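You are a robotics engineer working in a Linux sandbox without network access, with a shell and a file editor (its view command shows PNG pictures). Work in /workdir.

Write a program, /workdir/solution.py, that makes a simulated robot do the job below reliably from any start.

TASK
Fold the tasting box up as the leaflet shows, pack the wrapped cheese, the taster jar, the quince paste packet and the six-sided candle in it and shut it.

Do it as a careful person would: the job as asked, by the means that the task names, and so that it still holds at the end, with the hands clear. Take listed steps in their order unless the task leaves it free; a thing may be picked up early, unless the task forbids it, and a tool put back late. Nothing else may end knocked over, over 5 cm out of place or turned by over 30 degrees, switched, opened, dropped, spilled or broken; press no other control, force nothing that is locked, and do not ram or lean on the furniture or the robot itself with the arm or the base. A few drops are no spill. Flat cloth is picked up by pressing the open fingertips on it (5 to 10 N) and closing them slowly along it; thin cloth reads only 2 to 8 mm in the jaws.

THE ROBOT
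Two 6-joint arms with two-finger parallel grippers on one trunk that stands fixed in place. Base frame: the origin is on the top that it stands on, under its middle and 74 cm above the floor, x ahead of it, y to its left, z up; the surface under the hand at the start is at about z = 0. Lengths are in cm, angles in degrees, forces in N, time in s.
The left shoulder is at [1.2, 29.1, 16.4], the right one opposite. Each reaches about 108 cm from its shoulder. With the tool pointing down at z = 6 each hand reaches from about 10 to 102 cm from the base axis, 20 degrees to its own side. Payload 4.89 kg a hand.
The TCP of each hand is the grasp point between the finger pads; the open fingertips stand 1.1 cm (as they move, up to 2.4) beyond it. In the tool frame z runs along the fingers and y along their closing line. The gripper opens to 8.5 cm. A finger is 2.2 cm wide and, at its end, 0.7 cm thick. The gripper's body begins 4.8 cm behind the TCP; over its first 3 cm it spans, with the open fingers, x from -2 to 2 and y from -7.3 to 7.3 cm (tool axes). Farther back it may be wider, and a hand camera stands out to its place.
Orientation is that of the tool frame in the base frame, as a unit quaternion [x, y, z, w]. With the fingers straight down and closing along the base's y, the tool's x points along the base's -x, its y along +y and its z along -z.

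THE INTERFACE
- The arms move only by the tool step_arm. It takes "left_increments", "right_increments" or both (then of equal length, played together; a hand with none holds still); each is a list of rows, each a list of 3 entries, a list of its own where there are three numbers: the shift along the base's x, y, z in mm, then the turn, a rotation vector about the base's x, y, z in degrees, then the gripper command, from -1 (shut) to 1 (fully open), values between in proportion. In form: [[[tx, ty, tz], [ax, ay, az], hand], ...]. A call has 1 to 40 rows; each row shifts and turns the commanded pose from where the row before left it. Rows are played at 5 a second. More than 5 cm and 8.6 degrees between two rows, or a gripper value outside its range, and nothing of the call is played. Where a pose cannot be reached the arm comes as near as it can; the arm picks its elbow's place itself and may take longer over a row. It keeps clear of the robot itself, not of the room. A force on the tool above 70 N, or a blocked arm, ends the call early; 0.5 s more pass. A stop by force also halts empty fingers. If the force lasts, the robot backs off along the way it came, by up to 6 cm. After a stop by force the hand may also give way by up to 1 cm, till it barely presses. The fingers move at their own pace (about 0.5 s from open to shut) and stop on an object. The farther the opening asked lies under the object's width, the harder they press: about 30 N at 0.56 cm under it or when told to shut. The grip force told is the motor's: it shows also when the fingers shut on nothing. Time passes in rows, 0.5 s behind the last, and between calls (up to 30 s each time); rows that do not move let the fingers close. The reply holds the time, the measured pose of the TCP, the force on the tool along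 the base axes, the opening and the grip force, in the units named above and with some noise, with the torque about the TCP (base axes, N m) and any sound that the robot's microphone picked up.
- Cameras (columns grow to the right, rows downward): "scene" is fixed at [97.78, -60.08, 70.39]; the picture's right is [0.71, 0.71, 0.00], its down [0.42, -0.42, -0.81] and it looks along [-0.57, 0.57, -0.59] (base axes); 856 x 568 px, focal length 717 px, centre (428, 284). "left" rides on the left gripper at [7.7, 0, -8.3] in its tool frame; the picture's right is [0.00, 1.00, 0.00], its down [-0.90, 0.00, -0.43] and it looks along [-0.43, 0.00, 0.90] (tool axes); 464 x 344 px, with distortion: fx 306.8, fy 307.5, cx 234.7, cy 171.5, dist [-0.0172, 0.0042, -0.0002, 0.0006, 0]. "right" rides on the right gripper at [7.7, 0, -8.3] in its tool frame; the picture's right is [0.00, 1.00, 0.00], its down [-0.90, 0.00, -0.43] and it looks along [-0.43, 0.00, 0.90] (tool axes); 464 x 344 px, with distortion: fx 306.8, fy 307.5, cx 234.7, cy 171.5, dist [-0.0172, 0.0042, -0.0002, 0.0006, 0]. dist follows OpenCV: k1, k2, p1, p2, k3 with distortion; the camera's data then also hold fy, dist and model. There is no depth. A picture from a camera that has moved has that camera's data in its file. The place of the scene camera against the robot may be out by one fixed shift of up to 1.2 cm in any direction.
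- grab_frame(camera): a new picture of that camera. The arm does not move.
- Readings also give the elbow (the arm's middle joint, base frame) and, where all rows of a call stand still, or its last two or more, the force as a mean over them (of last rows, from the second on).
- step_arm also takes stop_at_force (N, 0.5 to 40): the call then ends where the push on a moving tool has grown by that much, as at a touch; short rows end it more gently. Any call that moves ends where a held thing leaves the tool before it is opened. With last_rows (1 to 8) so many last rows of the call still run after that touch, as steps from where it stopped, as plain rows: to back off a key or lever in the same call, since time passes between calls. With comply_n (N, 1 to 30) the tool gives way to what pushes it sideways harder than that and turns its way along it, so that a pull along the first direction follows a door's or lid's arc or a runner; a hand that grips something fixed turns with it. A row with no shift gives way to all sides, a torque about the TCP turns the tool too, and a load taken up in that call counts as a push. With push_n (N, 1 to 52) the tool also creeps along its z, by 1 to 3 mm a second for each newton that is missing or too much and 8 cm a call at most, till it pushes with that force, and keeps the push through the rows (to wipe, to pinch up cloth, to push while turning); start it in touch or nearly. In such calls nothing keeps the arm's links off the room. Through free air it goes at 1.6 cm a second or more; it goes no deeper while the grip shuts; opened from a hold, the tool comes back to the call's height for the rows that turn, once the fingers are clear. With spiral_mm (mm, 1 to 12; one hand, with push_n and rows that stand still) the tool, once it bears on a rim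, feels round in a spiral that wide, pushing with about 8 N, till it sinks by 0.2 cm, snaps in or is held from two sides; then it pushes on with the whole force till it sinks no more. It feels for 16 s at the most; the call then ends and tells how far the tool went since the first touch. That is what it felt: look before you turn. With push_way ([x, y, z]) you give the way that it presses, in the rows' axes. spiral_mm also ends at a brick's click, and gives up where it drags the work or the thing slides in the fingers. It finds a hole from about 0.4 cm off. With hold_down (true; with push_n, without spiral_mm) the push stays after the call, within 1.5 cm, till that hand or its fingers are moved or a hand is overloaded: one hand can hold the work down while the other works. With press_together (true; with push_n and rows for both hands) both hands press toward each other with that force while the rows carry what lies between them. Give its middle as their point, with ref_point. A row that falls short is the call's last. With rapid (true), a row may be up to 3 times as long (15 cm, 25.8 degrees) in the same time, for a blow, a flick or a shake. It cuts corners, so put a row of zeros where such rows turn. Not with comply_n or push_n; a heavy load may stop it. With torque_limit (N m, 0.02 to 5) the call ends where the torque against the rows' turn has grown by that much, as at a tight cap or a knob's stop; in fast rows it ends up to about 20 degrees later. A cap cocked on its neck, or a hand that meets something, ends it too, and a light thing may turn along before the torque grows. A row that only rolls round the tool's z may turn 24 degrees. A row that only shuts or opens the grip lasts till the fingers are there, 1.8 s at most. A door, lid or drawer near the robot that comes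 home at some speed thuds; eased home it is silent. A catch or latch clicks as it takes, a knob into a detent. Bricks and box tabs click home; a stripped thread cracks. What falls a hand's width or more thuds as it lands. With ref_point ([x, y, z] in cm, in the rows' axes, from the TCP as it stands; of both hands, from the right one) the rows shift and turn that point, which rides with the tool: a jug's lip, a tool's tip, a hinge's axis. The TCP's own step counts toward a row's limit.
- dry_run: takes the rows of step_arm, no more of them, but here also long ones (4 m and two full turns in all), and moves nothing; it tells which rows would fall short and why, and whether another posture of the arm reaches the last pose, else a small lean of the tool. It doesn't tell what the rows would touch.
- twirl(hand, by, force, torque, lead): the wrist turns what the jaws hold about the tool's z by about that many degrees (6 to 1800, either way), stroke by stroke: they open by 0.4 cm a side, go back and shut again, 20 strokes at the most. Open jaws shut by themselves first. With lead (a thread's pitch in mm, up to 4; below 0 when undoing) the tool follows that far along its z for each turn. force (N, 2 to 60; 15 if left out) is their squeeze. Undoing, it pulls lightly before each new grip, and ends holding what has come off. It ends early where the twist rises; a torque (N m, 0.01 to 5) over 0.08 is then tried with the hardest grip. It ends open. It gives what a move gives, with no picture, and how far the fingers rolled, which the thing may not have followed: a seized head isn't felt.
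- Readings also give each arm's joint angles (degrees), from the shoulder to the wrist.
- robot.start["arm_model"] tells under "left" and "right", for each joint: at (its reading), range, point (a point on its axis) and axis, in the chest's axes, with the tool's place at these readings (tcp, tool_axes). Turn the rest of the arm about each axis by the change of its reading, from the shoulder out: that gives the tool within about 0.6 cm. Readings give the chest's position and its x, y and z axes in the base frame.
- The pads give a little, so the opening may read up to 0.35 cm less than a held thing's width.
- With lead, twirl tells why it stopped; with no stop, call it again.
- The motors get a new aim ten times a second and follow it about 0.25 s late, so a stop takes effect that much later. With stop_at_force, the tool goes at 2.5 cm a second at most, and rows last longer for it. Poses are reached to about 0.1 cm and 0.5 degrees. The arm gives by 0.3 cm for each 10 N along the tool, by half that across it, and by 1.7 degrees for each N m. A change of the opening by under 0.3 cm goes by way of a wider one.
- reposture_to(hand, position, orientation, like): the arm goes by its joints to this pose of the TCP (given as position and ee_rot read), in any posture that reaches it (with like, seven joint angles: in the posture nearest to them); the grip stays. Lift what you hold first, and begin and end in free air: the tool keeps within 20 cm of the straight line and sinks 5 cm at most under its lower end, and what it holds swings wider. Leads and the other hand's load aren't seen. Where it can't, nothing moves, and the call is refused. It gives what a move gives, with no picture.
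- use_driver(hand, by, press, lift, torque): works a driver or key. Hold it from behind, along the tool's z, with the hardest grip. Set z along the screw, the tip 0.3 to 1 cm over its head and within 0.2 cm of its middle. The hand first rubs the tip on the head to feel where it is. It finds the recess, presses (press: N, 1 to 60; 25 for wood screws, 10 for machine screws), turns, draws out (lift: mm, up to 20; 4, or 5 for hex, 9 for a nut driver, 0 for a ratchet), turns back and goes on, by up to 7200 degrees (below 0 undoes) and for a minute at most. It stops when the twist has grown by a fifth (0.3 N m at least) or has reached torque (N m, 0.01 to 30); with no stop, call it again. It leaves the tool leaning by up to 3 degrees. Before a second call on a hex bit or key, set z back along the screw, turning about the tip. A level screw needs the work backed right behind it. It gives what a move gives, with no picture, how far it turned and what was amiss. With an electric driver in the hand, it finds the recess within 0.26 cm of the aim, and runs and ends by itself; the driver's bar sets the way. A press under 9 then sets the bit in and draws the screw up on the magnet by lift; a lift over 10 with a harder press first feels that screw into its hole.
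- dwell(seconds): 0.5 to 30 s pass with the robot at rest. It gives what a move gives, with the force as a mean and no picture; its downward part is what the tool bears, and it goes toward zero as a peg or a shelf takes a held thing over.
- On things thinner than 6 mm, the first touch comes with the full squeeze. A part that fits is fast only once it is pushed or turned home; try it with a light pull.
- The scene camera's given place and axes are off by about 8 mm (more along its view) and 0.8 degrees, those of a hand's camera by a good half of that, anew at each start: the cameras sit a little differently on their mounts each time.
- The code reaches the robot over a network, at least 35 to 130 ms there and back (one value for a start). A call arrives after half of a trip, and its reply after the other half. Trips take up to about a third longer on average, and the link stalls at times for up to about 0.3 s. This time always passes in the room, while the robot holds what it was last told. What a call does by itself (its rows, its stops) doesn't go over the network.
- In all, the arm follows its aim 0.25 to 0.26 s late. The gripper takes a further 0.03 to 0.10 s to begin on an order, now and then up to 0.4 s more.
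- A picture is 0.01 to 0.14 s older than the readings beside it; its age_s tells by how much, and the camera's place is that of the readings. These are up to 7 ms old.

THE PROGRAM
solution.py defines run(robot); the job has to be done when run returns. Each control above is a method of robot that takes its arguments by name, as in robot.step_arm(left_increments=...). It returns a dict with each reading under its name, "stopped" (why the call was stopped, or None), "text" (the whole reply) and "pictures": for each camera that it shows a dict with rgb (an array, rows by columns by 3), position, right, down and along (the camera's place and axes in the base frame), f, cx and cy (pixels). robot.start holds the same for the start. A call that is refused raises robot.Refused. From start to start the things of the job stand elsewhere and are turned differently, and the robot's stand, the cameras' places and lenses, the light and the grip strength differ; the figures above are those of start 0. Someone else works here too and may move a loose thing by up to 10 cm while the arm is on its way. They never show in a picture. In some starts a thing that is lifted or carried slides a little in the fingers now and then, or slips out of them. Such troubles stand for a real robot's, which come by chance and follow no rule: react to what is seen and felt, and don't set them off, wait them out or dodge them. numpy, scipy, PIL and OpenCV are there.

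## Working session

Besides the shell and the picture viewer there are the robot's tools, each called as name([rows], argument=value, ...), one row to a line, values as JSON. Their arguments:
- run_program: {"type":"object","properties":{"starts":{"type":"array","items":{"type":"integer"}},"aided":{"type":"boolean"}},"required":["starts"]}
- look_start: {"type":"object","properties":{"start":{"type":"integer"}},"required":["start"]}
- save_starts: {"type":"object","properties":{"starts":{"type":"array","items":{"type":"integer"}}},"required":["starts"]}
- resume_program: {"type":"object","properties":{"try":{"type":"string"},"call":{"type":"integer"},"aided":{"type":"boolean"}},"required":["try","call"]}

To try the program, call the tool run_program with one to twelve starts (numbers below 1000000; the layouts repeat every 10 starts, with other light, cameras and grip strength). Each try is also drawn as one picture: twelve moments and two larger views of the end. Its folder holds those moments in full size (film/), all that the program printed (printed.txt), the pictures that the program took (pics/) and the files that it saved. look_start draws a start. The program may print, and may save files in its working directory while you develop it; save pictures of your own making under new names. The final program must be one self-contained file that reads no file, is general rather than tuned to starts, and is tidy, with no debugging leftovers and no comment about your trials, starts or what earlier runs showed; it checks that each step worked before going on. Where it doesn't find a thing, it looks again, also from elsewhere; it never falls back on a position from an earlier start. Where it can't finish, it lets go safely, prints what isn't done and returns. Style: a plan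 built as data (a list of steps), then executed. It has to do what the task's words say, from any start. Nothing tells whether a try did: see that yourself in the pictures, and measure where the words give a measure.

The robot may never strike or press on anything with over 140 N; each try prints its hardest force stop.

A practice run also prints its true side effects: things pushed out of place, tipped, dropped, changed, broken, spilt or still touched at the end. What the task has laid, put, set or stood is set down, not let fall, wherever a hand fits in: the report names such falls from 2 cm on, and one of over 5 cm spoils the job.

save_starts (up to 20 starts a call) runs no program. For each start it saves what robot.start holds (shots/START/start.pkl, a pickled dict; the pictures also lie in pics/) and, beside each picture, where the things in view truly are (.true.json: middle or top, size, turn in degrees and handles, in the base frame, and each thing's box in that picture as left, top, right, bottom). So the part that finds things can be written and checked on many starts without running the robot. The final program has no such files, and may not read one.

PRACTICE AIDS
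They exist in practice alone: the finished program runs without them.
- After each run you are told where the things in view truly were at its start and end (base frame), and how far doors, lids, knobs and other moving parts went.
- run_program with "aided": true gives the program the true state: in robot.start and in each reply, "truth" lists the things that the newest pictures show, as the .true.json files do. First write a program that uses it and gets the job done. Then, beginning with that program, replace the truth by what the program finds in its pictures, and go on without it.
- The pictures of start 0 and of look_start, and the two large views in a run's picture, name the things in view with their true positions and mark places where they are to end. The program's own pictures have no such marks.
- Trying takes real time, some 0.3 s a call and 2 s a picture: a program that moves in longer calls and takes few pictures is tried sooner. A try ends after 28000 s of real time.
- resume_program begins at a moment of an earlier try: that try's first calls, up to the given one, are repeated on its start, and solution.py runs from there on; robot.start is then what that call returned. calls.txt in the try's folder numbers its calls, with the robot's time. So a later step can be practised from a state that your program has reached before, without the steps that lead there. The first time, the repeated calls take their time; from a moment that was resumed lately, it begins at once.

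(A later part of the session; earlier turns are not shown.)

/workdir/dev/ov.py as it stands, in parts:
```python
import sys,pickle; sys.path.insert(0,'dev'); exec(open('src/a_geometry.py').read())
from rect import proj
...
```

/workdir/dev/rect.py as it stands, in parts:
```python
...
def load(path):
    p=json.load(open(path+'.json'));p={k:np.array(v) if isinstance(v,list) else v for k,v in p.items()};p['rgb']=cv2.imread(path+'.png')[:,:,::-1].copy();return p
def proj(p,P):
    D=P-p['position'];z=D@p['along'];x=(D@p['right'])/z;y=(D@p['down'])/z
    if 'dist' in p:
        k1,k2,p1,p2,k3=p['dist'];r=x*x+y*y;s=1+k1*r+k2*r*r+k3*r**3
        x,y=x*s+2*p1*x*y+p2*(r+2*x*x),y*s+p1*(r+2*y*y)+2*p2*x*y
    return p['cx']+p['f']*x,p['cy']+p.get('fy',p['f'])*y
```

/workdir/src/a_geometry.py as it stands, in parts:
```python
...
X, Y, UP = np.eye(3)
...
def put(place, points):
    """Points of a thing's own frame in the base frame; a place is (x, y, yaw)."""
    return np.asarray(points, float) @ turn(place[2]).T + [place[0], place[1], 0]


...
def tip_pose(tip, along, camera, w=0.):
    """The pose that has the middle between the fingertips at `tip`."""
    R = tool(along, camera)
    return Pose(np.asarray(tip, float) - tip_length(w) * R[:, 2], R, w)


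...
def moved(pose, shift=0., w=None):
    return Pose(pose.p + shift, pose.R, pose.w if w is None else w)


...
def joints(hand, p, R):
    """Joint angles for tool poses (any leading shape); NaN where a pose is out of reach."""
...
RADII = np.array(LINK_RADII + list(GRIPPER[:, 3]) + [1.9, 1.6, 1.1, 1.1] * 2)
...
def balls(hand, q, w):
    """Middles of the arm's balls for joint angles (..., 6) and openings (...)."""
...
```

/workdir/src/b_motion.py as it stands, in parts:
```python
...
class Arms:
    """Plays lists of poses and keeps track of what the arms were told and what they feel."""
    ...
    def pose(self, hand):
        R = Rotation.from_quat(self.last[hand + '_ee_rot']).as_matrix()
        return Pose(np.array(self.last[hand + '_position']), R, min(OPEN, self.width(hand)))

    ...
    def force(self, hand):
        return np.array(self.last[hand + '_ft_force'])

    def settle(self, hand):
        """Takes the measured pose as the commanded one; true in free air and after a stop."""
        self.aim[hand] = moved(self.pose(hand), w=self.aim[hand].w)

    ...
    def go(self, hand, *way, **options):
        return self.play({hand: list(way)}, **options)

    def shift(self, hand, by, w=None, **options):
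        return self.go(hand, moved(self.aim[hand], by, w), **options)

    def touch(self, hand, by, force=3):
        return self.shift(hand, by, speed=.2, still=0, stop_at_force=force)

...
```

run_program(starts=[0,1,2,3,4,5,6,7,8,9], aided=true)

```text
start 0: the program ran to its end; ended at 74 s after 32 calls; force stops 0; side effects: none; picture: runs/036_start0/film.png
truly, at the start (base frame, cm): tasting box middle [50.6, -12.3, 0.2], turned -15.0 degrees; wrapped cheese middle [29.0, -40.2, 1.4], turned 36.0 degrees; tasting box inside top [50.6, -12.2, 0.3], turned -15.0 degrees; taster jar middle [40.3, -36.4, 1.6], turned -117.0 degrees; quince paste packet middle [24.7, -26.8, 1.2], turned -24.0 degrees; six-sided candle middle [31.4, 38.2, 1.3], turned 139.0 degrees; tasting box right lid wing middle [67.3, 8.5, 0.2], turned to 0.0 degrees (shut 90.0, open 0.0); tasting box lid middle [56.8, 11.0, 0.2], turned to 0.0 degrees (shut 90.0, open 0.0); tasting box right back ear middle [65.2, -3.5, 0.2], turned to 0.0 degrees (shut 90.0, open 0.0); tasting box back wall middle [53.8, -0.4, 0.2], turned to -0.0 degrees (shut 90.0, open 0.0); tasting box inner wall middle [45.9, -30.0, 0.2], turned to -0.0 degrees (shut 90.0, open 0.0); tasting box lid flap middle [59.8, 21.9, 0.2], turned to 0.0 degrees (shut 90.0, open 0.0); tasting box wall top middle [46.6, -27.1, 0.2], turned to -0.0 degrees (shut 90.0, open 0.0); tasting box right front ear middle [58.8, -27.2, 0.2], turned to -0.0 degrees (shut 90.0, open 0.0); tasting box left lid wing middle [46.5, 14.1, 0.2], turned to 0.0 degrees (shut 90.0, open 0.0); tasting box front wall middle [47.4, -24.2, 0.2], turned to -0.0 degrees (shut 90.0, open 0.0)
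truly, at the end (base frame, cm): tasting box middle [50.6, -12.3, 0.2], turned -15.0 degrees; wrapped cheese middle [29.0, -40.2, 1.4], turned 36.0 degrees; tasting box inside top [50.6, -12.2, 0.3], turned -15.0 degrees; taster jar middle [40.3, -36.4, 1.6], turned -117.0 degrees; quince paste packet middle [24.7, -26.8, 1.2], turned -24.0 degrees; six-sided candle middle [31.4, 38.2, 1.3], turned 139.0 degrees
truly, parts that move: tasting box right lid wing turns from 90 (shut) to 0 (open) degrees: 0 at the start, 0 to 0 on the way, 0 at the end; tasting box lid turns from 90 (shut) to 0 (open) degrees: 0 at the start, 0 to 0 on the way, 0 at the end; tasting box right back ear turns from 90 (shut) to 0 (open) degrees: 0 at the start, 0 to 0 on the way, 0 at the end; tasting box back wall turns from 90 (shut) to 0 (open) degrees: -0 at the start, -0 to -0 on the way, -0 at the end; tasting box inner wall turns from 90 (shut) to 0 (open) degrees: -0 at the start, -0 to -0 on the way, -0 at the end; tasting box lid flap turns from 90 (shut) to 0 (open) degrees: 0 at the start, 0 to 0 on the way, 0 at the end; tasting box wall top turns from 90 (shut) to 0 (open) degrees: -0 at the start, -0 to -0 on the way, -0 at the end; tasting box right front ear turns from 90 (shut) to 0 (open) degrees: -0 at the start, -0 to -0 on the way, -0 at the end
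73.5

start 1: the program ran to its end; ended at 73 s after 32 calls; force stops 0; side effects: none; picture: runs/036_start1/film.png
truly, at the start (base frame, cm): tasting box middle [52.5, -8.8, 0.2], turned 4.0 degrees; wrapped cheese middle [42.9, -44.1, 1.4], turned -136.0 degrees; tasting box inside top [52.5, -8.7, 0.3], turned 4.0 degrees; taster jar middle [34.4, -40.1, 1.6], turned -14.0 degrees; quince paste packet middle [45.2, -35.8, 1.2], turned 4.0 degrees; six-sided candle middle [39.9, 36.2, 1.3], turned 111.0 degrees; tasting box back wall middle [51.6, 3.5, 0.2], turned to -0.0 degrees (shut 90.0, open 0.0); tasting box left back ear middle [39.8, 2.5, 0.2], turned to 0.0 degrees (shut 90.0, open 0.0); tasting box left side middle [40.7, -9.7, 0.2], turned to 0.0 degrees (shut 90.0, open 0.0); tasting box right back ear middle [63.4, 4.2, 0.2], turned to 0.0 degrees (shut 90.0, open 0.0); tasting box lid middle [50.8, 15.2, 0.2], turned to 0.0 degrees (shut 90.0, open 0.0); tasting box right side middle [64.3, -8.0, 0.2], turned to -0.0 degrees (shut 90.0, open 0.0); tasting box left lid wing middle [40.0, 14.8, 0.2], turned to 0.0 degrees (shut 90.0, open 0.0); tasting box front wall middle [53.4, -21.1, 0.2], turned to -0.0 degrees (shut 90.0, open 0.0); tasting box left front ear middle [41.6, -21.9, 0.2], turned to -0.0 degrees (shut 90.0, open 0.0); tasting box wall top middle [53.6, -24.1, 0.2], turned to -0.0 degrees (shut 90.0, open 0.0)
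truly, at the end (base frame, cm): tasting box middle [52.5, -8.8, 0.2], turned 4.0 degrees; wrapped cheese middle [42.9, -44.1, 1.4], turned -136.0 degrees; tasting box inside top [52.5, -8.7, 0.3], turned 4.0 degrees; taster jar middle [34.4, -40.1, 1.6], turned -14.0 degrees; quince paste packet middle [45.2, -35.8, 1.2], turned 4.0 degrees; six-sided candle middle [39.9, 36.2, 1.3], turned 111.0 degrees
truly, parts that move: tasting box back wall turns from 90 (shut) to 0 (open) degrees: -0 at the start, -0 to -0 on the way, -0 at the end; tasting box left back ear turns from 90 (shut) to 0 (open) degrees: 0 at the start, 0 to 0 on the way, 0 at the end; tasting box left side turns from 90 (shut) to 0 (open) degrees: 0 at the start, 0 to 0 on the way, 0 at the end; tasting box right back ear turns from 90 (shut) to 0 (open) degrees: 0 at the start, 0 to 0 on the way, 0 at the end; tasting box lid turns from 90 (shut) to 0 (open) degrees: 0 at the start, 0 to 0 on the way, 0 at the end; tasting box right side turns from 90 (shut) to 0 (open) degrees: -0 at the start, -0 to -0 on the way, -0 at the end; tasting box left lid wing turns from 90 (shut) to 0 (open) degrees: 0 at the start, 0 to 0 on the way, 0 at the end; tasting box front wall turns from 90 (shut) to 0 (open) degrees: -0 at the start, -0 to -0 on the way, -0 at the end
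72.8

start 2: the program ran to its end; ended at 74 s after 32 calls; force stops 0; side effects: none; picture: runs/036_start2/film.png
truly, at the start (base frame, cm): tasting box middle [27.6, 7.6, 0.2], turned 33.0 degrees; tasting box inside top [27.5, 7.7, 0.3], turned 33.0 degrees; taster jar middle [27.4, -25.4, 1.6], turned -93.0 degrees; six-sided candle middle [30.0, 39.7, 1.3], turned -102.0 degrees; tasting box right front ear middle [44.1, 3.8, 0.2], turned to -0.0 degrees (shut 90.0, open 0.0); tasting box right side middle [37.4, 14.1, 0.2], turned to 0.0 degrees (shut 90.0, open 0.0); tasting box inner wall middle [37.6, -7.7, 0.2], turned to -0.0 degrees (shut 90.0, open 0.0); tasting box wall top middle [36.0, -5.2, 0.2], turned to -0.0 degrees (shut 90.0, open 0.0); tasting box front wall middle [34.3, -2.7, 0.2], turned to -0.0 degrees (shut 90.0, open 0.0); tasting box right back ear middle [30.7, 24.3, 0.2], turned to 0.0 degrees (shut 90.0, open 0.0); tasting box left front ear middle [24.4, -9.1, 0.2], turned to -0.0 degrees (shut 90.0, open 0.0)
truly, at the end (base frame, cm): tasting box middle [27.6, 7.6, 0.2], turned 33.0 degrees; wrapped cheese middle [22.3, -38.8, 1.4], turned -104.0 degrees; tasting box inside top [27.5, 7.7, 0.3], turned 33.0 degrees; taster jar middle [27.4, -25.4, 1.6], turned -93.0 degrees; six-sided candle middle [30.0, 39.7, 1.3], turned -102.0 degrees
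truly, parts that move: tasting box right front ear turns from 90 (shut) to 0 (open) degrees: -0 at the start, -0 to -0 on the way, -0 at the end; tasting box right side turns from 90 (shut) to 0 (open) degrees: 0 at the start, 0 to 0 on the way, 0 at the end; tasting box inner wall turns from 90 (shut) to 0 (open) degrees: -0 at the start, -0 to -0 on the way, -0 at the end; tasting box wall top turns from 90 (shut) to 0 (open) degrees: -0 at the start, -0 to -0 on the way, -0 at the end; tasting box front wall turns from 90 (shut) to 0 (open) degrees: -0 at the start, -0 to -0 on the way, -0 at the end; tasting box right back ear turns from 90 (shut) to 0 (open) degrees: 0 at the start, 0 to 0 on the way, 0 at the end; tasting box left front ear turns from 90 (shut) to 0 (open) degrees: -0 at the start, -0 to -0 on the way, -0 at the end; tasting box left side turns from 90 (shut) to 0 (open) degrees: 0 at the start, 0 to 0 on the way, 0 at the end
short right 0.8314659524681774
74.2

start 3: the program ran to its end; ended at 77 s after 32 calls; force stops 0; side effects: none; picture: runs/036_start3/film.png
truly, at the start (base frame, cm): tasting box middle [18.3, 2.4, 0.2], turned -25.0 degrees; tasting box inside top [18.4, 2.5, 0.3], turned -25.0 degrees; quince paste packet middle [2.9, -24.8, 1.2], turned 141.0 degrees; six-sided candle middle [20.2, 42.8, 1.3], turned 27.0 degrees; tasting box right lid wing middle [38.5, 19.9, 0.2], turned to 0.0 degrees (shut 90.0, open 0.0); tasting box right back ear middle [34.2, 8.4, 0.2], turned to 0.0 degrees (shut 90.0, open 0.0); tasting box lid middle [28.6, 24.2, 0.2], turned to -0.0 degrees (shut 90.0, open 0.0); tasting box right side middle [29.0, -2.7, 0.2], turned to 0.0 degrees (shut 90.0, open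 0.0)
truly, at the end (base frame, cm): tasting box middle [18.3, 2.4, 0.2], turned -25.0 degrees; wrapped cheese middle [27.7, -22.2, 1.4], turned 81.0 degrees; tasting box inside top [18.4, 2.5, 0.3], turned -25.0 degrees; taster jar middle [13.2, -24.8, 1.6], turned -134.0 degrees; six-sided candle middle [20.2, 42.8, 1.3], turned 27.0 degrees
truly, parts that move: tasting box right lid wing turns from 90 (shut) to 0 (open) degrees: 0 at the start, 0 to 0 on the way, 0 at the end; tasting box right back ear turns from 90 (shut) to 0 (open) degrees: 0 at the start, 0 to 0 on the way, 0 at the end; tasting box lid turns from 90 (shut) to 0 (open) degrees: -0 at the start, -0 to -0 on the way, -0 at the end; tasting box right side turns from 90 (shut) to 0 (open) degrees: 0 at the start, 0 to 0 on the way, 0 at the end; tasting box right front ear turns from 90 (shut) to 0 (open) degrees: -0 at the start, -0 to -0 on the way, -0 at the end; tasting box back wall turns from 90 (shut) to 0 (open) degrees: -0 at the start, -0 to -0 on the way, -0 at the end; tasting box front wall turns from 90 (shut) to 0 (open) degrees: -0 at the start, -0 to -0 on the way, -0 at the end; tasting box wall top turns from 90 (shut) to 0 (open) degrees: -0 at the start, -0 to -0 on the way, -0 at the end
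short left 0.3315153462151968
short right 0.33216433886805696
short right 0.3255764119219948
77.1

start 4: the program ran to its end; ended at 77 s after 32 calls; force stops 0; side effects: none; picture: runs/036_start4/film.png
truly, at the start (base frame, cm): tasting box middle [21.7, 0.8, 0.2], turned 25.0 degrees; wrapped cheese middle [28.5, -25.4, 1.4], turned -63.0 degrees; tasting box inside top [21.6, 1.0, 0.3], turned 25.0 degrees; taster jar middle [16.9, -22.3, 1.6], turned -96.0 degrees; six-sided candle middle [29.9, 50.5, 1.3], turned 105.0 degrees; tasting box right front ear middle [37.6, -5.2, 0.2], turned to -0.0 degrees (shut 90.0, open 0.0); tasting box right side middle [32.3, 5.9, 0.2], turned to 0.0 degrees (shut 90.0, open 0.0); tasting box right back ear middle [27.1, 17.0, 0.2], turned to 0.0 degrees (shut 90.0, open 0.0)
truly, at the end (base frame, cm): tasting box middle [21.7, 0.8, 0.2], turned 25.0 degrees; wrapped cheese middle [28.5, -25.4, 1.4], turned -63.0 degrees; tasting box inside top [21.6, 1.0, 0.3], turned 25.0 degrees; taster jar middle [16.9, -22.3, 1.6], turned -96.0 degrees; quince paste packet middle [19.6, -33.7, 1.2], turned -4.0 degrees
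truly, parts that move: tasting box right front ear turns from 90 (shut) to 0 (open) degrees: -0 at the start, -0 to -0 on the way, -0 at the end; tasting box right side turns from 90 (shut) to 0 (open) degrees: 0 at the start, 0 to 0 on the way, 0 at the end; tasting box right back ear turns from 90 (shut) to 0 (open) degrees: 0 at the start, 0 to 0 on the way, 0 at the end; tasting box front wall turns from 90 (shut) to 0 (open) degrees: -0 at the start, -0 to -0 on the way, -0 at the end; tasting box wall top turns from 90 (shut) to 0 (open) degrees: -0 at the start, -0 to -0 on the way, -0 at the end; tasting box inner wall turns from 90 (shut) to 0 (open) degrees: -0 at the start, -0 to -0 on the way, -0 at the end; tasting box left side turns from 90 (shut) to 0 (open) degrees: 0 at the start, 0 to 0 on the way, 0 at the end; tasting box back wall turns from 90 (shut) to 0 (open) degrees: -0 at the start, -0 to -0 on the way, -0 at the end
short right 0.8114986329114859
77.3

start 5: the program ran to its end; ended at 73 s after 32 calls; force stops 0; side effects: none; picture: runs/036_start5/film.png
truly, at the start (base frame, cm): tasting box middle [48.5, -5.1, 0.2], turned 3.0 degrees; wrapped cheese middle [56.2, -30.7, 1.4], turned 122.0 degrees; tasting box inside top [48.5, -4.9, 0.3], turned 3.0 degrees; taster jar middle [33.1, -33.2, 1.6], turned -99.0 degrees; quince paste packet middle [25.3, -18.0, 1.2], turned -149.0 degrees; six-sided candle middle [61.3, 30.1, 1.3], turned 149.0 degrees; tasting box right front ear middle [61.0, -16.6, 0.2], turned to -0.0 degrees (shut 90.0, open 0.0); tasting box inner wall middle [49.6, -23.3, 0.2], turned to -0.0 degrees (shut 90.0, open 0.0); tasting box wall top middle [49.4, -20.4, 0.2], turned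 to -0.0 degrees (shut 90.0, open 0.0); tasting box front wall middle [49.2, -17.4, 0.2], turned to -0.0 degrees (shut 90.0, open 0.0); tasting box right lid wing middle [57.8, 20.0, 0.2], turned to 0.0 degrees (shut 90.0, open 0.0); tasting box lid middle [47.1, 19.0, 0.2], turned to 0.0 degrees (shut 90.0, open 0.0); tasting box right back ear middle [59.6, 7.8, 0.2], turned to 0.0 degrees (shut 90.0, open 0.0); tasting box back wall middle [47.8, 7.2, 0.2], turned to -0.0 degrees (shut 90.0, open 0.0); tasting box right side middle [60.3, -4.4, 0.2], turned to 0.0 degrees (shut 90.0, open 0.0); tasting box lid flap middle [46.4, 30.3, 0.2], turned to 0.0 degrees (shut 90.0, open 0.0)
truly, at the end (base frame, cm): tasting box middle [49.3, -5.7, 0.2], turned 0.0 degrees; wrapped cheese middle [56.2, -30.7, 1.4], turned 122.0 degrees; tasting box inside top [49.3, -5.5, 0.3], turned 0.0 degrees; taster jar middle [33.1, -33.2, 1.6], turned -99.0 degrees; quince paste packet middle [25.3, -18.0, 1.2], turned -149.0 degrees; six-sided candle middle [61.3, 30.1, 1.3], turned 149.0 degrees
truly, parts that move: tasting box right front ear turns from 90 (shut) to 0 (open) degrees: -0 at the start, -0 to -0 on the way, 0 at the end; tasting box inner wall turns from 90 (shut) to 0 (open) degrees: -0 at the start, -0 to -0 on the way, -0 at the end; tasting box wall top turns from 90 (shut) to 0 (open) degrees: -0 at the start, -0 to -0 on the way, -0 at the end; tasting box front wall turns from 90 (shut) to 0 (open) degrees: -0 at the start, -0 to -0 on the way, 0 at the end; tasting box right lid wing turns from 90 (shut) to 0 (open) degrees: 0 at the start, 0 to 0 on the way, 0 at the end; tasting box lid turns from 90 (shut) to 0 (open) degrees: 0 at the start, 0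 to 0 on the way, -0 at the end; tasting box right back ear turns from 90 (shut) to 0 (open) degrees: 0 at the start, 0 to 0 on the way, 0 at the end; tasting box back wall turns from 90 (shut) to 0 (open) degrees: -0 at the start, -0 to -0 on the way, 0 at the end
72.5

start 6: the program ran to its end; ended at 77 s after 32 calls; force stops 0; side effects: none; picture: runs/036_start6/film.png
truly, at the start (base frame, cm): tasting box middle [24.5, 4.2, 0.2], turned 14.0 degrees; wrapped cheese middle [32.5, -22.5, 1.4], turned 180.0 degrees; taster jar middle [32.4, -33.4, 1.6], turned -11.0 degrees; quince paste packet middle [16.8, -25.2, 1.2], turned 166.0 degrees; six-sided candle middle [31.4, 57.7, 1.3], turned -137.0 degrees; tasting box right side middle [35.9, 7.0, 0.2], turned to 0.0 degrees (shut 90.0, open 0.0); tasting box right back ear middle [33.0, 18.9, 0.2], turned to 0.0 degrees (shut 90.0, open 0.0)
truly, at the end (base frame, cm): tasting box middle [24.5, 4.2, 0.2], turned 14.0 degrees; wrapped cheese middle [32.5, -22.5, 1.4], turned 180.0 degrees; tasting box inside top [24.4, 4.4, 0.3], turned 14.0 degrees; taster jar middle [32.4, -33.4, 1.6], turned -11.0 degrees; quince paste packet middle [16.8, -25.2, 1.2], turned 166.0 degrees; six-sided candle middle [31.4, 57.7, 1.3], turned -137.0 degrees
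truly, parts that move: tasting box right side turns from 90 (shut) to 0 (open) degrees: 0 at the start, 0 to 0 on the way, 0 at the end; tasting box right back ear turns from 90 (shut) to 0 (open) degrees: 0 at the start, 0 to 0 on the way, 0 at the end; tasting box front wall turns from 90 (shut) to 0 (open) degrees: -0 at the start, -0 to -0 on the way, -0 at the end; tasting box right front ear turns from 90 (shut) to 0 (open) degrees: -0 at the start, -0 to -0 on the way, -0 at the end; tasting box wall top turns from 90 (shut) to 0 (open) degrees: -0 at the start, -0 to -0 on the way, -0 at the end; tasting box inner wall turns from 90 (shut) to 0 (open) degrees: -0 at the start, -0 to -0 on the way, -0 at the end; tasting box left side turns from 90 (shut) to 0 (open) degrees: 0 at the start, 0 to 0 on the way, 0 at the end; tasting box back wall turns from 90 (shut) to 0 (open) degrees: -0 at the start, -0 to -0 on the way, -0 at the end
short right 1.209546651147036
76.9

start 7: the program ran to its end; ended at 80 s after 32 calls; force stops 0; side effects: none; picture: runs/036_start7/film.png
truly, at the start (base frame, cm): tasting box middle [21.0, 2.1, 0.2], turned -20.0 degrees; tasting box inside top [21.1, 2.2, 0.3], turned -20.0 degrees; taster jar middle [3.9, -17.0, 1.6], turned 63.0 degrees; quince paste packet middle [27.2, -20.8, 1.2], turned 144.0 degrees; six-sided candle middle [30.4, 44.6, 1.3], turned 129.0 degrees; tasting box right lid wing middle [39.4, 21.5, 0.2], turned to 0.0 degrees (shut 90.0, open 0.0); tasting box right back ear middle [36.3, 9.6, 0.2], turned to 0.0 degrees (shut 90.0, open 0.0); tasting box lid middle [29.2, 24.8, 0.2], turned to 0.0 degrees (shut 90.0, open 0.0); tasting box lid flap middle [33.0,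 35.5, 0.2], turned to 0.0 degrees (shut 90.0, open 0.0); tasting box back wall middle [25.2, 13.7, 0.2], turned to -0.0 degrees (shut 90.0, open 0.0); tasting box right side middle [32.1, -1.9, 0.2], turned to 0.0 degrees (shut 90.0, open 0.0); tasting box left lid wing middle [19.1, 28.8, 0.2], turned to 0.0 degrees (shut 90.0, open 0.0)
truly, at the end (base frame, cm): tasting box middle [21.0, 2.1, 0.2], turned -20.0 degrees; wrapped cheese middle [24.8, -33.7, 1.4], turned 172.0 degrees; tasting box inside top [21.1, 2.2, 0.3], turned -20.0 degrees; taster jar middle [3.9, -17.0, 1.6], turned 63.0 degrees; quince paste packet middle [27.2, -20.8, 1.2], turned 144.0 degrees; six-sided candle middle [30.4, 44.6, 1.3], turned 129.0 degrees
truly, parts that move: tasting box right lid wing turns from 90 (shut) to 0 (open) degrees: 0 at the start, 0 to 0 on the way, 0 at the end; tasting box right back ear turns from 90 (shut) to 0 (open) degrees: 0 at the start, 0 to 0 on the way, 0 at the end; tasting box lid turns from 90 (shut) to 0 (open) degrees: 0 at the start, 0 to 0 on the way, 0 at the end; tasting box lid flap turns from 90 (shut) to 0 (open) degrees: 0 at the start, 0 to 0 on the way, 0 at the end; tasting box back wall turns from 90 (shut) to 0 (open) degrees: -0 at the start, -0 to -0 on the way, -0 at the end; tasting box right side turns from 90 (shut) to 0 (open) degrees: 0 at the start, 0 to 0 on the way, 0 at the end; tasting box left lid wing turns from 90 (shut) to 0 (open) degrees: 0 at the start, 0 to 0 on the way, 0 at the end; tasting box front wall turns from 90 (shut) to 0 (open) degrees: -0 at the start, -0 to -0 on the way, -0 at the end
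79.4

start 8: the program ran to its end; ended at 78 s after 32 calls; force stops 0; side effects: none; picture: runs/036_start8/film.png
truly, at the start (base frame, cm): tasting box middle [11.6, 24.3, 0.2], turned -179.0 degrees; wrapped cheese middle [0.9, 61.5, 1.4], turned 66.0 degrees; tasting box inside top [11.6, 24.2, 0.3], turned -179.0 degrees; taster jar middle [32.3, 39.2, 1.6], turned -58.0 degrees; quince paste packet middle [20.7, 59.7, 1.2], turned 12.0 degrees; six-sided candle middle [2.9, -24.9, 1.3], turned 41.0 degrees; leaflet middle [39.9, 3.7, 13.3], turned -87.0 degrees; tasting box left back ear middle [23.6, 12.3, 0.2], turned to 0.0 degrees (shut 90.0, open 0.0); tasting box left lid wing middle [22.8, 0.1, 0.2], turned to 0.0 degrees (shut 90.0, open 0.0); tasting box left side middle [23.4, 24.6, 0.2], turned to 0.0 degrees (shut 90.0, open 0.0)
truly, at the end (base frame, cm): tasting box middle [11.6, 24.3, 0.2], turned -179.0 degrees; wrapped cheese middle [0.9, 61.5, 1.4], turned 66.0 degrees; tasting box inside top [11.6, 24.2, 0.3], turned -179.0 degrees; taster jar middle [32.3, 39.2, 1.6], turned -58.0 degrees; quince paste packet middle [20.7, 59.7, 1.2], turned 12.0 degrees; six-sided candle middle [2.9, -24.9, 1.3], turned 41.0 degrees
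truly, parts that move: tasting box left back ear turns from 90 (shut) to 0 (open) degrees: 0 at the start, 0 to 0 on the way, 0 at the end; tasting box left lid wing turns from 90 (shut) to 0 (open) degrees: 0 at the start, 0 to 0 on the way, 0 at the end; tasting box left side turns from 90 (shut) to 0 (open) degrees: 0 at the start, 0 to 0 on the way, 0 at the end; tasting box left front ear turns from 90 (shut) to 0 (open) degrees: -0 at the start, -0 to -0 on the way, -0 at the end; tasting box front wall turns from 90 (shut) to 0 (open) degrees: -0 at the start, -0 to -0 on the way, -0 at the end; tasting box wall top turns from 90 (shut) to 0 (open) degrees: -0 at the start, -0 to -0 on the way, -0 at the end; tasting box inner wall turns from 90 (shut) to 0 (open) degrees: -0 at the start, -0 to -0 on the way, -0 at the end; tasting box back wall turns from 90 (shut) to 0 (open) degrees: -0 at the start, -0 to -0 on the way, -0 at the end
78.1

start 9: the program ran to its end; ended at 79 s after 32 calls; force stops 0; side effects: none; picture: runs/036_start9/film.png
truly, at the start (base frame, cm): tasting box middle [48.8, -20.9, 0.2], turned -8.0 degrees; wrapped cheese middle [61.1, -45.7, 1.4], turned 150.0 degrees; tasting box inside top [48.9, -20.7, 0.3], turned -8.0 degrees; taster jar middle [45.6, -47.3, 1.6], turned 123.0 degrees; quince paste packet middle [27.1, -37.2, 1.2], turned 101.0 degrees; six-sided candle middle [38.6, 24.0, 1.3], turned -139.0 degrees; tasting box back wall middle [50.5, -8.7, 0.2], turned to -0.0 degrees (shut 90.0, open 0.0); tasting box left back ear middle [38.8, -7.2, 0.2], turned to 0.0 degrees (shut 90.0, open 0.0); tasting box lid middle [52.1, 3.0, 0.2], turned to 0.0 degrees (shut 90.0, open 0.0);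 tasting box left lid wing middle [41.4, 4.8, 0.2], turned to 0.0 degrees (shut 90.0, open 0.0); tasting box left side middle [37.1, -19.3, 0.2], turned to 0.0 degrees (shut 90.0, open 0.0); tasting box right back ear middle [62.2, -10.3, 0.2], turned to 0.0 degrees (shut 90.0, open 0.0); tasting box right lid wing middle [62.8, 1.9, 0.2], turned to 0.0 degrees (shut 90.0, open 0.0); tasting box right side middle [60.5, -22.5, 0.2], turned to 0.0 degrees (shut 90.0, open 0.0); leaflet middle [17.9, 1.4, 13.3], turned 89.0 degrees; tasting box lid flap middle [53.6, 14.2, 0.2], turned to 0.0 degrees (shut 90.0, open 0.0)
truly, at the end (base frame, cm): tasting box middle [48.8, -20.9, 0.2], turned -8.0 degrees; wrapped cheese middle [61.1, -45.7, 1.4], turned 150.0 degrees; tasting box inside top [48.9, -20.7, 0.3], turned -8.0 degrees; taster jar middle [45.6, -47.3, 1.6], turned 123.0 degrees; quince paste packet middle [27.1, -37.2, 1.2], turned 101.0 degrees; six-sided candle middle [38.6, 24.0, 1.3], turned -139.0 degrees
truly, parts that move: tasting box back wall turns from 90 (shut) to 0 (open) degrees: -0 at the start, -0 to -0 on the way, -0 at the end; tasting box left back ear turns from 90 (shut) to 0 (open) degrees: 0 at the start, 0 to 0 on the way, 0 at the end; tasting box lid turns from 90 (shut) to 0 (open) degrees: 0 at the start, 0 to 0 on the way, 0 at the end; tasting box left lid wing turns from 90 (shut) to 0 (open) degrees: 0 at the start, 0 to 0 on the way, 0 at the end; tasting box left side turns from 90 (shut) to 0 (open) degrees: 0 at the start, 0 to 0 on the way, 0 at the end; tasting box right back ear turns from 90 (shut) to 0 (open) degrees: 0 at the start, 0 to 0 on the way, 0 at the end; tasting box right lid wing turns from 90 (shut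) to 0 (open) degrees: 0 at the start, 0 to 0 on the way, 0 at the end; tasting box right side turns from 90 (shut) to 0 (open) degrees: 0 at the start, 0 to 0 on the way, 0 at the end
78.3
```

```bash
cd /workdir; ls runs | tail -12
```

```text
035_start8
035_start9
036_start0
036_start1
036_start2
036_start3
036_start4
036_start5
036_start6
036_start7
036_start8
036_start9
```

```bash
cd /workdir; ls runs/036_start0 runs/036_start0/pics | head -60; cat dev/rect.py; python3 - <<'E'
import pickle
pics,truth=pickle.load(open('runs/036_start0/survey.pkl','rb'))
print(len(pics)); p=pics[1]; print({k:(v if k!='rgb' else v.shape) for k,v in p.items()})
print(truth.keys()); print(truth['leaflet'] if 'leaflet' in truth else None)
E
```

```text
runs/036_start0:
calls.txt
film
film.png
pics
printed.txt
solution.py
survey.pkl

runs/036_start0/pics:
000_left.json
000_left.png
000_right.json
000_right.png
000_scene.json
000_scene.png
001_scene.json
001_scene.png
005_left.json
005_left.png
006_right.json
006_right.png
008_left.json
008_left.png
009_right.json
009_right.png
012_left.json
012_left.png
013_right.json
013_right.png
015_left.json
015_left.png
016_right.json
016_right.png
019_left.json
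019_left.png
020_right.json
020_right.png
021_scene.json
021_scene.png
027_left.json
027_left.png
030_left.json
030_left.png
035_right.json
035_right.png
038_right.json
038_right.png
041_scene.json
041_scene.png
import json,numpy as np,cv2
def load(path):
    p=json.load(open(path+'.json'));p={k:np.array(v) if isinstance(v,list) else v for k,v in p.items()};p['rgb']=cv2.imread(path+'.png')[:,:,::-1].copy();return p
def proj(p,P):
    D=P-p['position'];z=D@p['along'];x=(D@p['right'])/z;y=(D@p['down'])/z
    if 'dist' in p:
        k1,k2,p1,p2,k3=p['dist'];r=x*x+y*y;s=1+k1*r+k2*r*r+k3*r**3
        x,y=x*s+2*p1*x*y+p2*(r+2*x*x),y*s+p1*(r+2*y*y)+2*p2*x*y
    return p['cx']+p['f']*x,p['cy']+p.get('fy',p['f'])*y
17
{'position': array([33.99, 19.25, 53.31]), 'right': array([-1.0e+00, -2.0e-04, -1.7e-03]), 'down': array([-9.000e-04,  9.038e-01,  4.281e-01]), 'along': array([ 0.0015,  0.4281, -0.9038]), 'f': 306.8, 'cx': 234.7, 'cy': 171.5, 'fy': 307.5, 'dist': array([-0.0172,  0.0042, -0.0002,  0.0006,  0.    ]), 'model': 'radial', 'age_s': 0.024, 'rgb': (344, 464, 3), 'cam': 'left', 'poses': {'left': (array([34.01, 26.94, 44.94]), array([[-1.00030109e-06, -9.99999000e-01,  1.41442574e-03],
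       [-9.99999000e-01, -1.00030109e-06, -1.41442574e-03],
       [ 1.41442574e-03, -1.41442574e-03, -9.99997999e-01]]), 8.5), 'right': (array([ 34.  , -27.01,  45.03]), array([[ 0.        ,  1.        ,  0.        ],
       [ 0.999996  ,  0.        ,  0.00282885],
       [ 0.00282885,  0.        , -0.999996  ]]), 8.5)}}
dict_keys(['tasting box', 'wrapped cheese', 'tasting box inside', 'taster jar', 'quince paste packet', 'six-sided candle', 'tasting box right lid wing', 'tasting box lid', 'tasting box right back ear', 'tasting box back wall', 'tasting box inner wall', 'tasting box lid flap', 'tasting box wall top', 'tasting box right front ear', 'tasting box left lid wing', 'tasting box front wall', 'tasting box left front ear', 'tasting box left side', 'tasting box right side', 'tasting box left back ear', 'leaflet'])
{'name': 'leaflet', 'centre': [19.5, 2.1, 13.3], 'size': [42.0, 19.3, 26.5], 'yaw': 84.0, 'tilt': 0, 'foot_top_z': [0.0, 26.5]}
```

```bash
cd /workdir; cat > dev/mos.py <<'E'
import sys,pickle,numpy as np,cv2
sys.path.insert(0,'dev'); from rect import proj
exec(open('src/a_geometry.py').read())
def mask(p):
    m=np.ones(p['rgb'].shape[:2],np.uint8)
    for h,(pp,R,w) in p['poses'].items():
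        B=balls(h,joints(h,pp,R),w); r=RADII.copy()
        if h==p['cam']: B,r=B[-8:],r[-8:]
        for b,rr in zip(B,r):
            z=(b-p['position'])@p['along']
            if z<2: continue
            q={k:v for k,v in p.items() if k!='dist'}
            u,v=proj(q,b); d=np.linalg.norm(b-p['position'])
            if abs(u)<3000 and abs(v)<3000: cv2.circle(m,(int(u),int(v)),int(p['f']*(rr+.8)/z*d/z),0,-1)
    return m
out=[]
for k in map(int,sys.argv[1:]):
    pics,T=pickle.load(open(f'runs/036_start{k}/survey.pkl','rb'))
    s=.25; xs=np.arange(80,-35,-s); ys=np.arange(85,-70,-s); P=np.stack([*np.meshgrid(xs,ys,indexing='ij'),np.zeros((len(xs),len(ys)))],-1)
    best=np.zeros(P.shape[:2]); img=np.zeros(P.shape,np.uint8)
    for p in pics[:11]:
        if p['cam']=='scene': continue
        u,v=proj(p,P); D=P-p['position']; z=D@p['along']; m=mask(p)
        ok=(z>5)&(np.hypot(D@p['right'],D@p['down'])<1.2*z)&(cv2.remap(m,u.astype('f4'),v.astype('f4'),0)>0)
        w=ok/np.linalg.norm(D,axis=-1)
        I=cv2.remap(p['rgb'],u.astype('f4'),v.astype('f4'),1); sel=w>best; img[sel]=I[sel]; best=np.maximum(best,w)
    img=np.ascontiguousarray(img[:,:,::-1]); cv2.putText(img,str(k),(5,25),0,1,(0,255,255),2); out.append(img)
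while len(out)%2: out.append(out[0]*0)
cv2.imwrite('v/a.png',np.vstack([np.hstack(out[i:i+2]) for i in range(0,len(out),2)]))
E
python3 dev/mos.py 0 2 3 7 8 9; python3 - <<'E'
import pickle
for k in range(10):
    pics,T=pickle.load(open(f'/workdir/runs/036_start{k}/survey.pkl','rb')); print(k,T.get('leaflet',{}).get('centre'),T.get('leaflet',{}).get('yaw'), [ (n[:6],T[n]['centre'][:2],T[n]['size']) for n in ('wrapped cheese','taster jar','quince paste packet','six-sided candle') if n in T], T['tasting box']['size'])
E
```

```text
0 [19.5, 2.1, 13.3] 84.0 [('wrappe', [29.0, -40.2], [5.2, 5.2, 2.8]), ('taster', [40.3, -36.4], [4.8, 4.8, 3.1]), ('quince', [24.7, -26.8], [6.6, 4.4, 2.4]), ('six-si', [31.4, 38.2], [4.3, 5.0, 2.6])] [18.3, 19.3, 0.3]
1 [20.1, -3.2, 13.3] 98.0 [('wrappe', [42.9, -44.1], [5.2, 5.2, 2.8]), ('taster', [34.4, -40.1], [4.8, 4.8, 3.1]), ('quince', [45.2, -35.8], [6.6, 4.4, 2.4]), ('six-si', [39.9, 36.2], [4.3, 5.0, 2.6])] [18.3, 19.3, 0.3]
2 None None [('wrappe', [22.3, -38.8], [5.2, 5.2, 2.8]), ('taster', [27.4, -25.4], [4.8, 4.8, 3.1]), ('quince', [3.1, -26.2], [6.6, 4.4, 2.4]), ('six-si', [30.0, 39.7], [4.3, 5.0, 2.6])] [18.3, 19.3, 0.3]
3 None None [('wrappe', [27.7, -22.2], [5.2, 5.2, 2.8]), ('taster', [13.2, -24.8], [4.8, 4.8, 3.1]), ('quince', [2.9, -24.8], [6.6, 4.4, 2.4]), ('six-si', [20.2, 42.8], [4.3, 5.0, 2.6])] [18.3, 19.3, 0.3]
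4 None None [('wrappe', [28.5, -25.4], [5.2, 5.2, 2.8]), ('taster', [16.9, -22.3], [4.8, 4.8, 3.1]), ('quince', [19.6, -33.7], [6.6, 4.4, 2.4]), ('six-si', [29.9, 50.5], [4.3, 5.0, 2.6])] [18.3, 19.3, 0.3]
5 [23.5, 15.5, 13.3] 74.0 [('wrappe', [56.2, -30.7], [5.2, 5.2, 2.8]), ('taster', [33.1, -33.2], [4.8, 4.8, 3.1]), ('quince', [25.3, -18.0], [6.6, 4.4, 2.4]), ('six-si', [61.3, 30.1], [4.3, 5.0, 2.6])] [18.3, 19.3, 0.3]
6 None None [('wrappe', [32.5, -22.5], [5.2, 5.2, 2.8]), ('taster', [32.4, -33.4], [4.8, 4.8, 3.1]), ('quince', [16.8, -25.2], [6.6, 4.4, 2.4]), ('six-si', [31.4, 57.7], [4.3, 5.0, 2.6])] [18.3, 19.3, 0.3]
7 None None [('wrappe', [24.8, -33.7], [5.2, 5.2, 2.8]), ('taster', [3.9, -17.0], [4.8, 4.8, 3.1]), ('quince', [27.2, -20.8], [6.6, 4.4, 2.4]), ('six-si', [30.4, 44.6], [4.3, 5.0, 2.6])] [18.3, 19.3, 0.3]
8 [39.9, 3.7, 13.3] -87.0 [('wrappe', [0.9, 61.5], [5.2, 5.2, 2.8]), ('taster', [32.3, 39.2], [4.8, 4.8, 3.1]), ('quince', [20.7, 59.7], [6.6, 4.4, 2.4]), ('six-si', [2.9, -24.9], [4.3, 5.0, 2.6])] [18.3, 19.3, 0.3]
9 [19.2, 1.7, 13.3] 85.0 [('wrappe', [61.1, -45.7], [5.2, 5.2, 2.8]), ('taster', [45.6, -47.3], [4.8, 4.8, 3.1]), ('quince', [27.1, -37.2], [6.6, 4.4, 2.4]), ('six-si', [38.6, 24.0], [4.3, 5.0, 2.6])] [18.3, 19.3, 0.3]
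```

View /workdir/v/a.png

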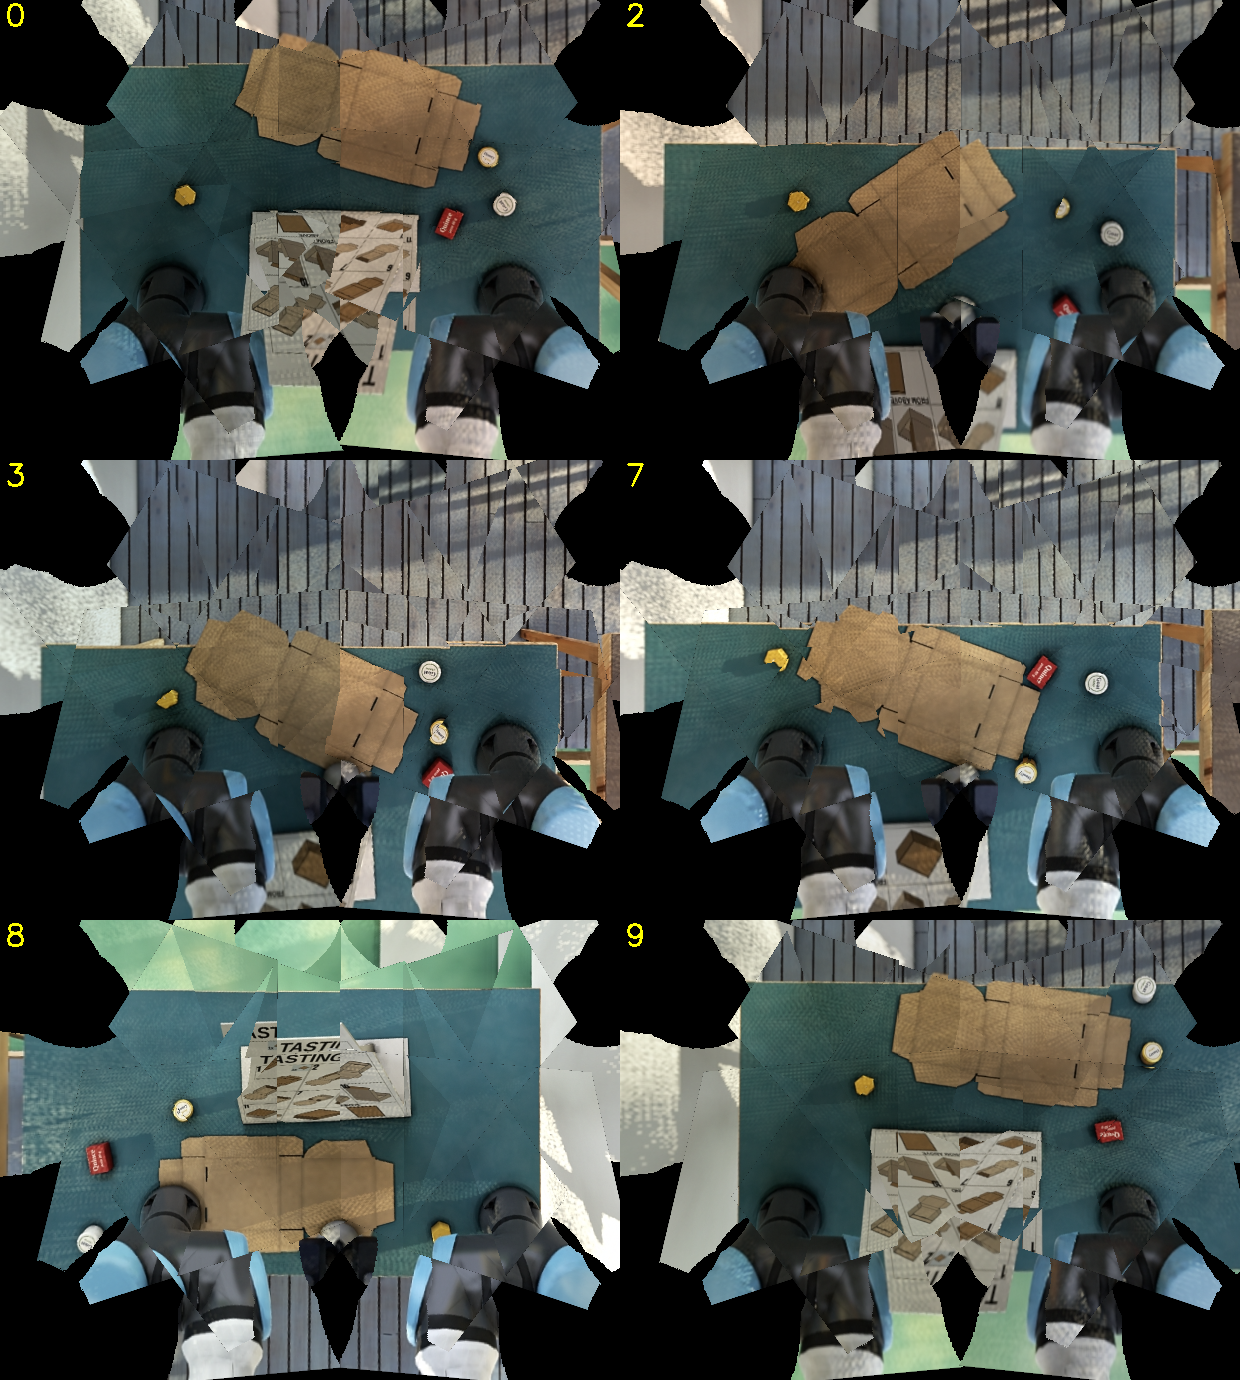

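```bash
cd /workdir
cat > dev/d1.py <<'E'
def box(A):
    b=[o for o in A.last['truth'] if o['name']=='tasting box'][0]; return np.array([*b['centre'][:2],b['yaw']])
def run(robot):
    A=Arms(robot); h='right'
    A.go('left',moved(A.aim['left'],15*UP)); A.go('left',moved(A.aim['left'],15*Y))
    sg=1
    for name,along,w,f,sp in (('closed10',-UP,0,10,.5),('closed3',-UP,0,3,.5),('closed30',-UP,0,30,.5),('open10',-UP,8.5,10,.5),('open10slow',-UP,8.5,10,.15),('open10fast',-UP,8.5,10,2),('leanx',-UP+.4*X,0,10,.5),('leanxopen',-UP+.4*X,8.5,10,.5),('leany',-UP+.4*Y,0,10,.5)):
        pl=box(A); p=lambda z,d=0: tip_pose(put(pl,[0,6,z])-d*Y,along,-X,w)
        A.go(h,p(6),p(1.5),still=2); A.touch(h,-2*UP); 
        A.shift(h,0,still=4,push_n=f,push_way=[0,0,-1]); a=A.pose(h).p
        A.shift(h,-3*sg*Y,speed=sp,push_n=f,push_way=[0,0,-1]); F=A.force(h); b=A.pose(h).p
        A.shift(h,4*UP,still=2); A.settle(h); print(name,np.round(b-a,2),'box',np.round(box(A)-pl,2),F); sg=-sg
E
cat src/a_geometry.py src/b_motion.py dev/d1.py > solution.py; python3 dev/mock0.py 1
```

```text
closed10 [ 0. -3.  0.] box [0. 0. 0.] [ 0.2 -0.5  0.6]
closed3 [0. 3. 0.] box [0. 0. 0.] [ 0.2 -0.5  0.6]
closed30 [ 0. -3.  0.] box [0. 0. 0.] [ 0.2 -0.5  0.6]
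open10 [0. 3. 0.] box [0. 0. 0.] [ 0.2 -0.5  0.6]
open10slow [ 0. -3.  0.] box [0. 0. 0.] [ 0.2 -0.5  0.6]
open10fast [0. 3. 0.] box [0. 0. 0.] [ 0.2 -0.5  0.6]
leanx [ 0. -3.  0.] box [0. 0. 0.] [ 0.2 -0.5  0.6]
leanxopen [0. 3. 0.] box [0. 0. 0.] [ 0.2 -0.5  0.6]
leany [ 0. -3.  0.] box [0. 0. 0.] [ 0.2 -0.5  0.6]
```

run_program(starts=[1], aided=true)

```text
start 1: the program ran to its end; ended at 89 s after 47 calls; force stops 0; side effects: none; picture: runs/037_start1/film.png
truly, at the start (base frame, cm): tasting box middle [52.5, -8.8, 0.2], turned 4.0 degrees; wrapped cheese middle [42.9, -44.1, 1.4], turned -136.0 degrees; tasting box inside top [52.5, -8.7, 0.3], turned 4.0 degrees; taster jar middle [34.4, -40.1, 1.6], turned -14.0 degrees; quince paste packet middle [45.2, -35.8, 1.2], turned 4.0 degrees; six-sided candle middle [39.9, 36.2, 1.3], turned 111.0 degrees; tasting box back wall middle [51.6, 3.5, 0.2], turned to -0.0 degrees (shut 90.0, open 0.0); tasting box left back ear middle [39.8, 2.5, 0.2], turned to 0.0 degrees (shut 90.0, open 0.0); tasting box left side middle [40.7, -9.7, 0.2], turned to 0.0 degrees (shut 90.0, open 0.0); tasting box right back ear middle [63.4, 4.2, 0.2], turned to 0.0 degrees (shut 90.0, open 0.0); tasting box lid middle [50.8, 15.2, 0.2], turned to 0.0 degrees (shut 90.0, open 0.0); tasting box right side middle [64.3, -8.0, 0.2], turned to -0.0 degrees (shut 90.0, open 0.0); tasting box left lid wing middle [40.0, 14.8, 0.2], turned to 0.0 degrees (shut 90.0, open 0.0); tasting box front wall middle [53.4, -21.1, 0.2], turned to -0.0 degrees (shut 90.0, open 0.0); tasting box left front ear middle [41.6, -21.9, 0.2], turned to -0.0 degrees (shut 90.0, open 0.0); tasting box wall top middle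 [53.6, -24.1, 0.2], turned to -0.0 degrees (shut 90.0, open 0.0)
truly, at the end (base frame, cm): tasting box middle [53.6, -12.6, 0.2], turned 4.0 degrees; wrapped cheese middle [42.9, -44.1, 1.4], turned -136.0 degrees; tasting box inside top [53.5, -12.4, 0.3], turned 4.0 degrees; taster jar middle [34.4, -40.1, 1.6], turned -14.0 degrees; quince paste packet middle [45.0, -36.1, 1.2], turned 2.0 degrees; six-sided candle middle [39.9, 36.2, 1.3], turned 111.0 degrees; tasting box back wall middle [52.7, -0.3, 0.2], turned to 0.0 degrees (shut 90.0, open 0.0); tasting box left side middle [41.8, -13.4, 0.2], turned to 0.3 degrees (shut 90.0, open 0.0); tasting box right side middle [65.3, -11.8, 0.2], turned to 0.5 degrees (shut 90.0, open 0.0); tasting box left back ear middle [40.9, -1.2, 0.2], turned to 0.4 degrees (shut 90.0, open 0.0); tasting box right back ear middle [64.5, 0.4, 0.2], turned to 0.3 degrees (shut 90.0, open 0.0); tasting box front wall middle [54.4, -24.9, 0.2], turned to 0.4 degrees (shut 90.0, open 0.0); tasting box lid middle [51.9, 11.5, 0.2], turned to -0.0 degrees (shut 90.0, open 0.0); tasting box wall top middle [54.6, -27.9, 0.2], turned to 0.1 degrees (shut 90.0, open 0.0); tasting box left front ear middle [42.6, -25.6, 0.2], turned to 0.4 degrees (shut 90.0, open 0.0); tasting box right front ear middle [66.2, -24.0, 0.2], turned to 0.3 degrees (shut 90.0, open 0.0)
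truly, parts that move: tasting box back wall turns from 90 (shut) to 0 (open) degrees: -0 at the start, -0 to 0.2 on the way, 0 at the end; tasting box left back ear turns from 90 (shut) to 0 (open) degrees: 0 at the start, 0 to 0.4 on the way, 0.4 at the end; tasting box left side turns from 90 (shut) to 0 (open) degrees: 0 at the start, 0 to 0.3 on the way, 0.3 at the end; tasting box right back ear turns from 90 (shut) to 0 (open) degrees: 0 at the start, 0 to 0.3 on the way, 0.3 at the end; tasting box lid turns from 90 (shut) to 0 (open) degrees: 0 at the start, -0.2 to 0 on the way, -0 at the end; tasting box right side turns from 90 (shut) to 0 (open) degrees: -0 at the start, -0 to 0.5 on the way, 0.5 at the end; tasting box left lid wing turns from 90 (shut) to 0 (open) degrees: 0 at the start, 0 to 0 on the way, 0 at the end; tasting box front wall turns from 90 (shut) to 0 (open) degrees: -0 at the start, -0 to 0.4 on the way, 0.4 at the end
closed10 [ 0.08 -2.81  0.  ] box [ 0.1 -2.1  0. ] [-1.2  2.1  9.2]
closed3 [-0.02  2.93  0.02] box [0.2 1.3 0. ] [ 0.8 -1.4  2.2]
closed30 [ 0.22 -2.55 -0.02] box [ 0.2 -2.1  0. ] [-1.8 10.3 27.9]
open10 [ 0.02  2.93 -0.03] box [0.1 1.7 0. ] [-0.3 -2.7 10.6]
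open10slow [ 0.03 -2.76 -0.03] box [ 0.1 -1.8  0. ] [-1.5  2.8 11.1]
open10fast [ 0.09  2.92 -0.02] box [0.  1.7 0. ] [ 0.1 -4.1  9.7]
leanx [ 0.08 -2.77 -0.03] box [ 0.3 -2.1  0. ] [ 0.3  4.9 12.4]
leanxopen [ 0.09  2.86 -0.04] box [0.  1.9 0. ] [ 0.5 -4.4  9.1]
leany [ 0.04 -2.87 -0.02] box [ 0.1 -2.3  0. ] [-0.2  4.4  9.2]
```

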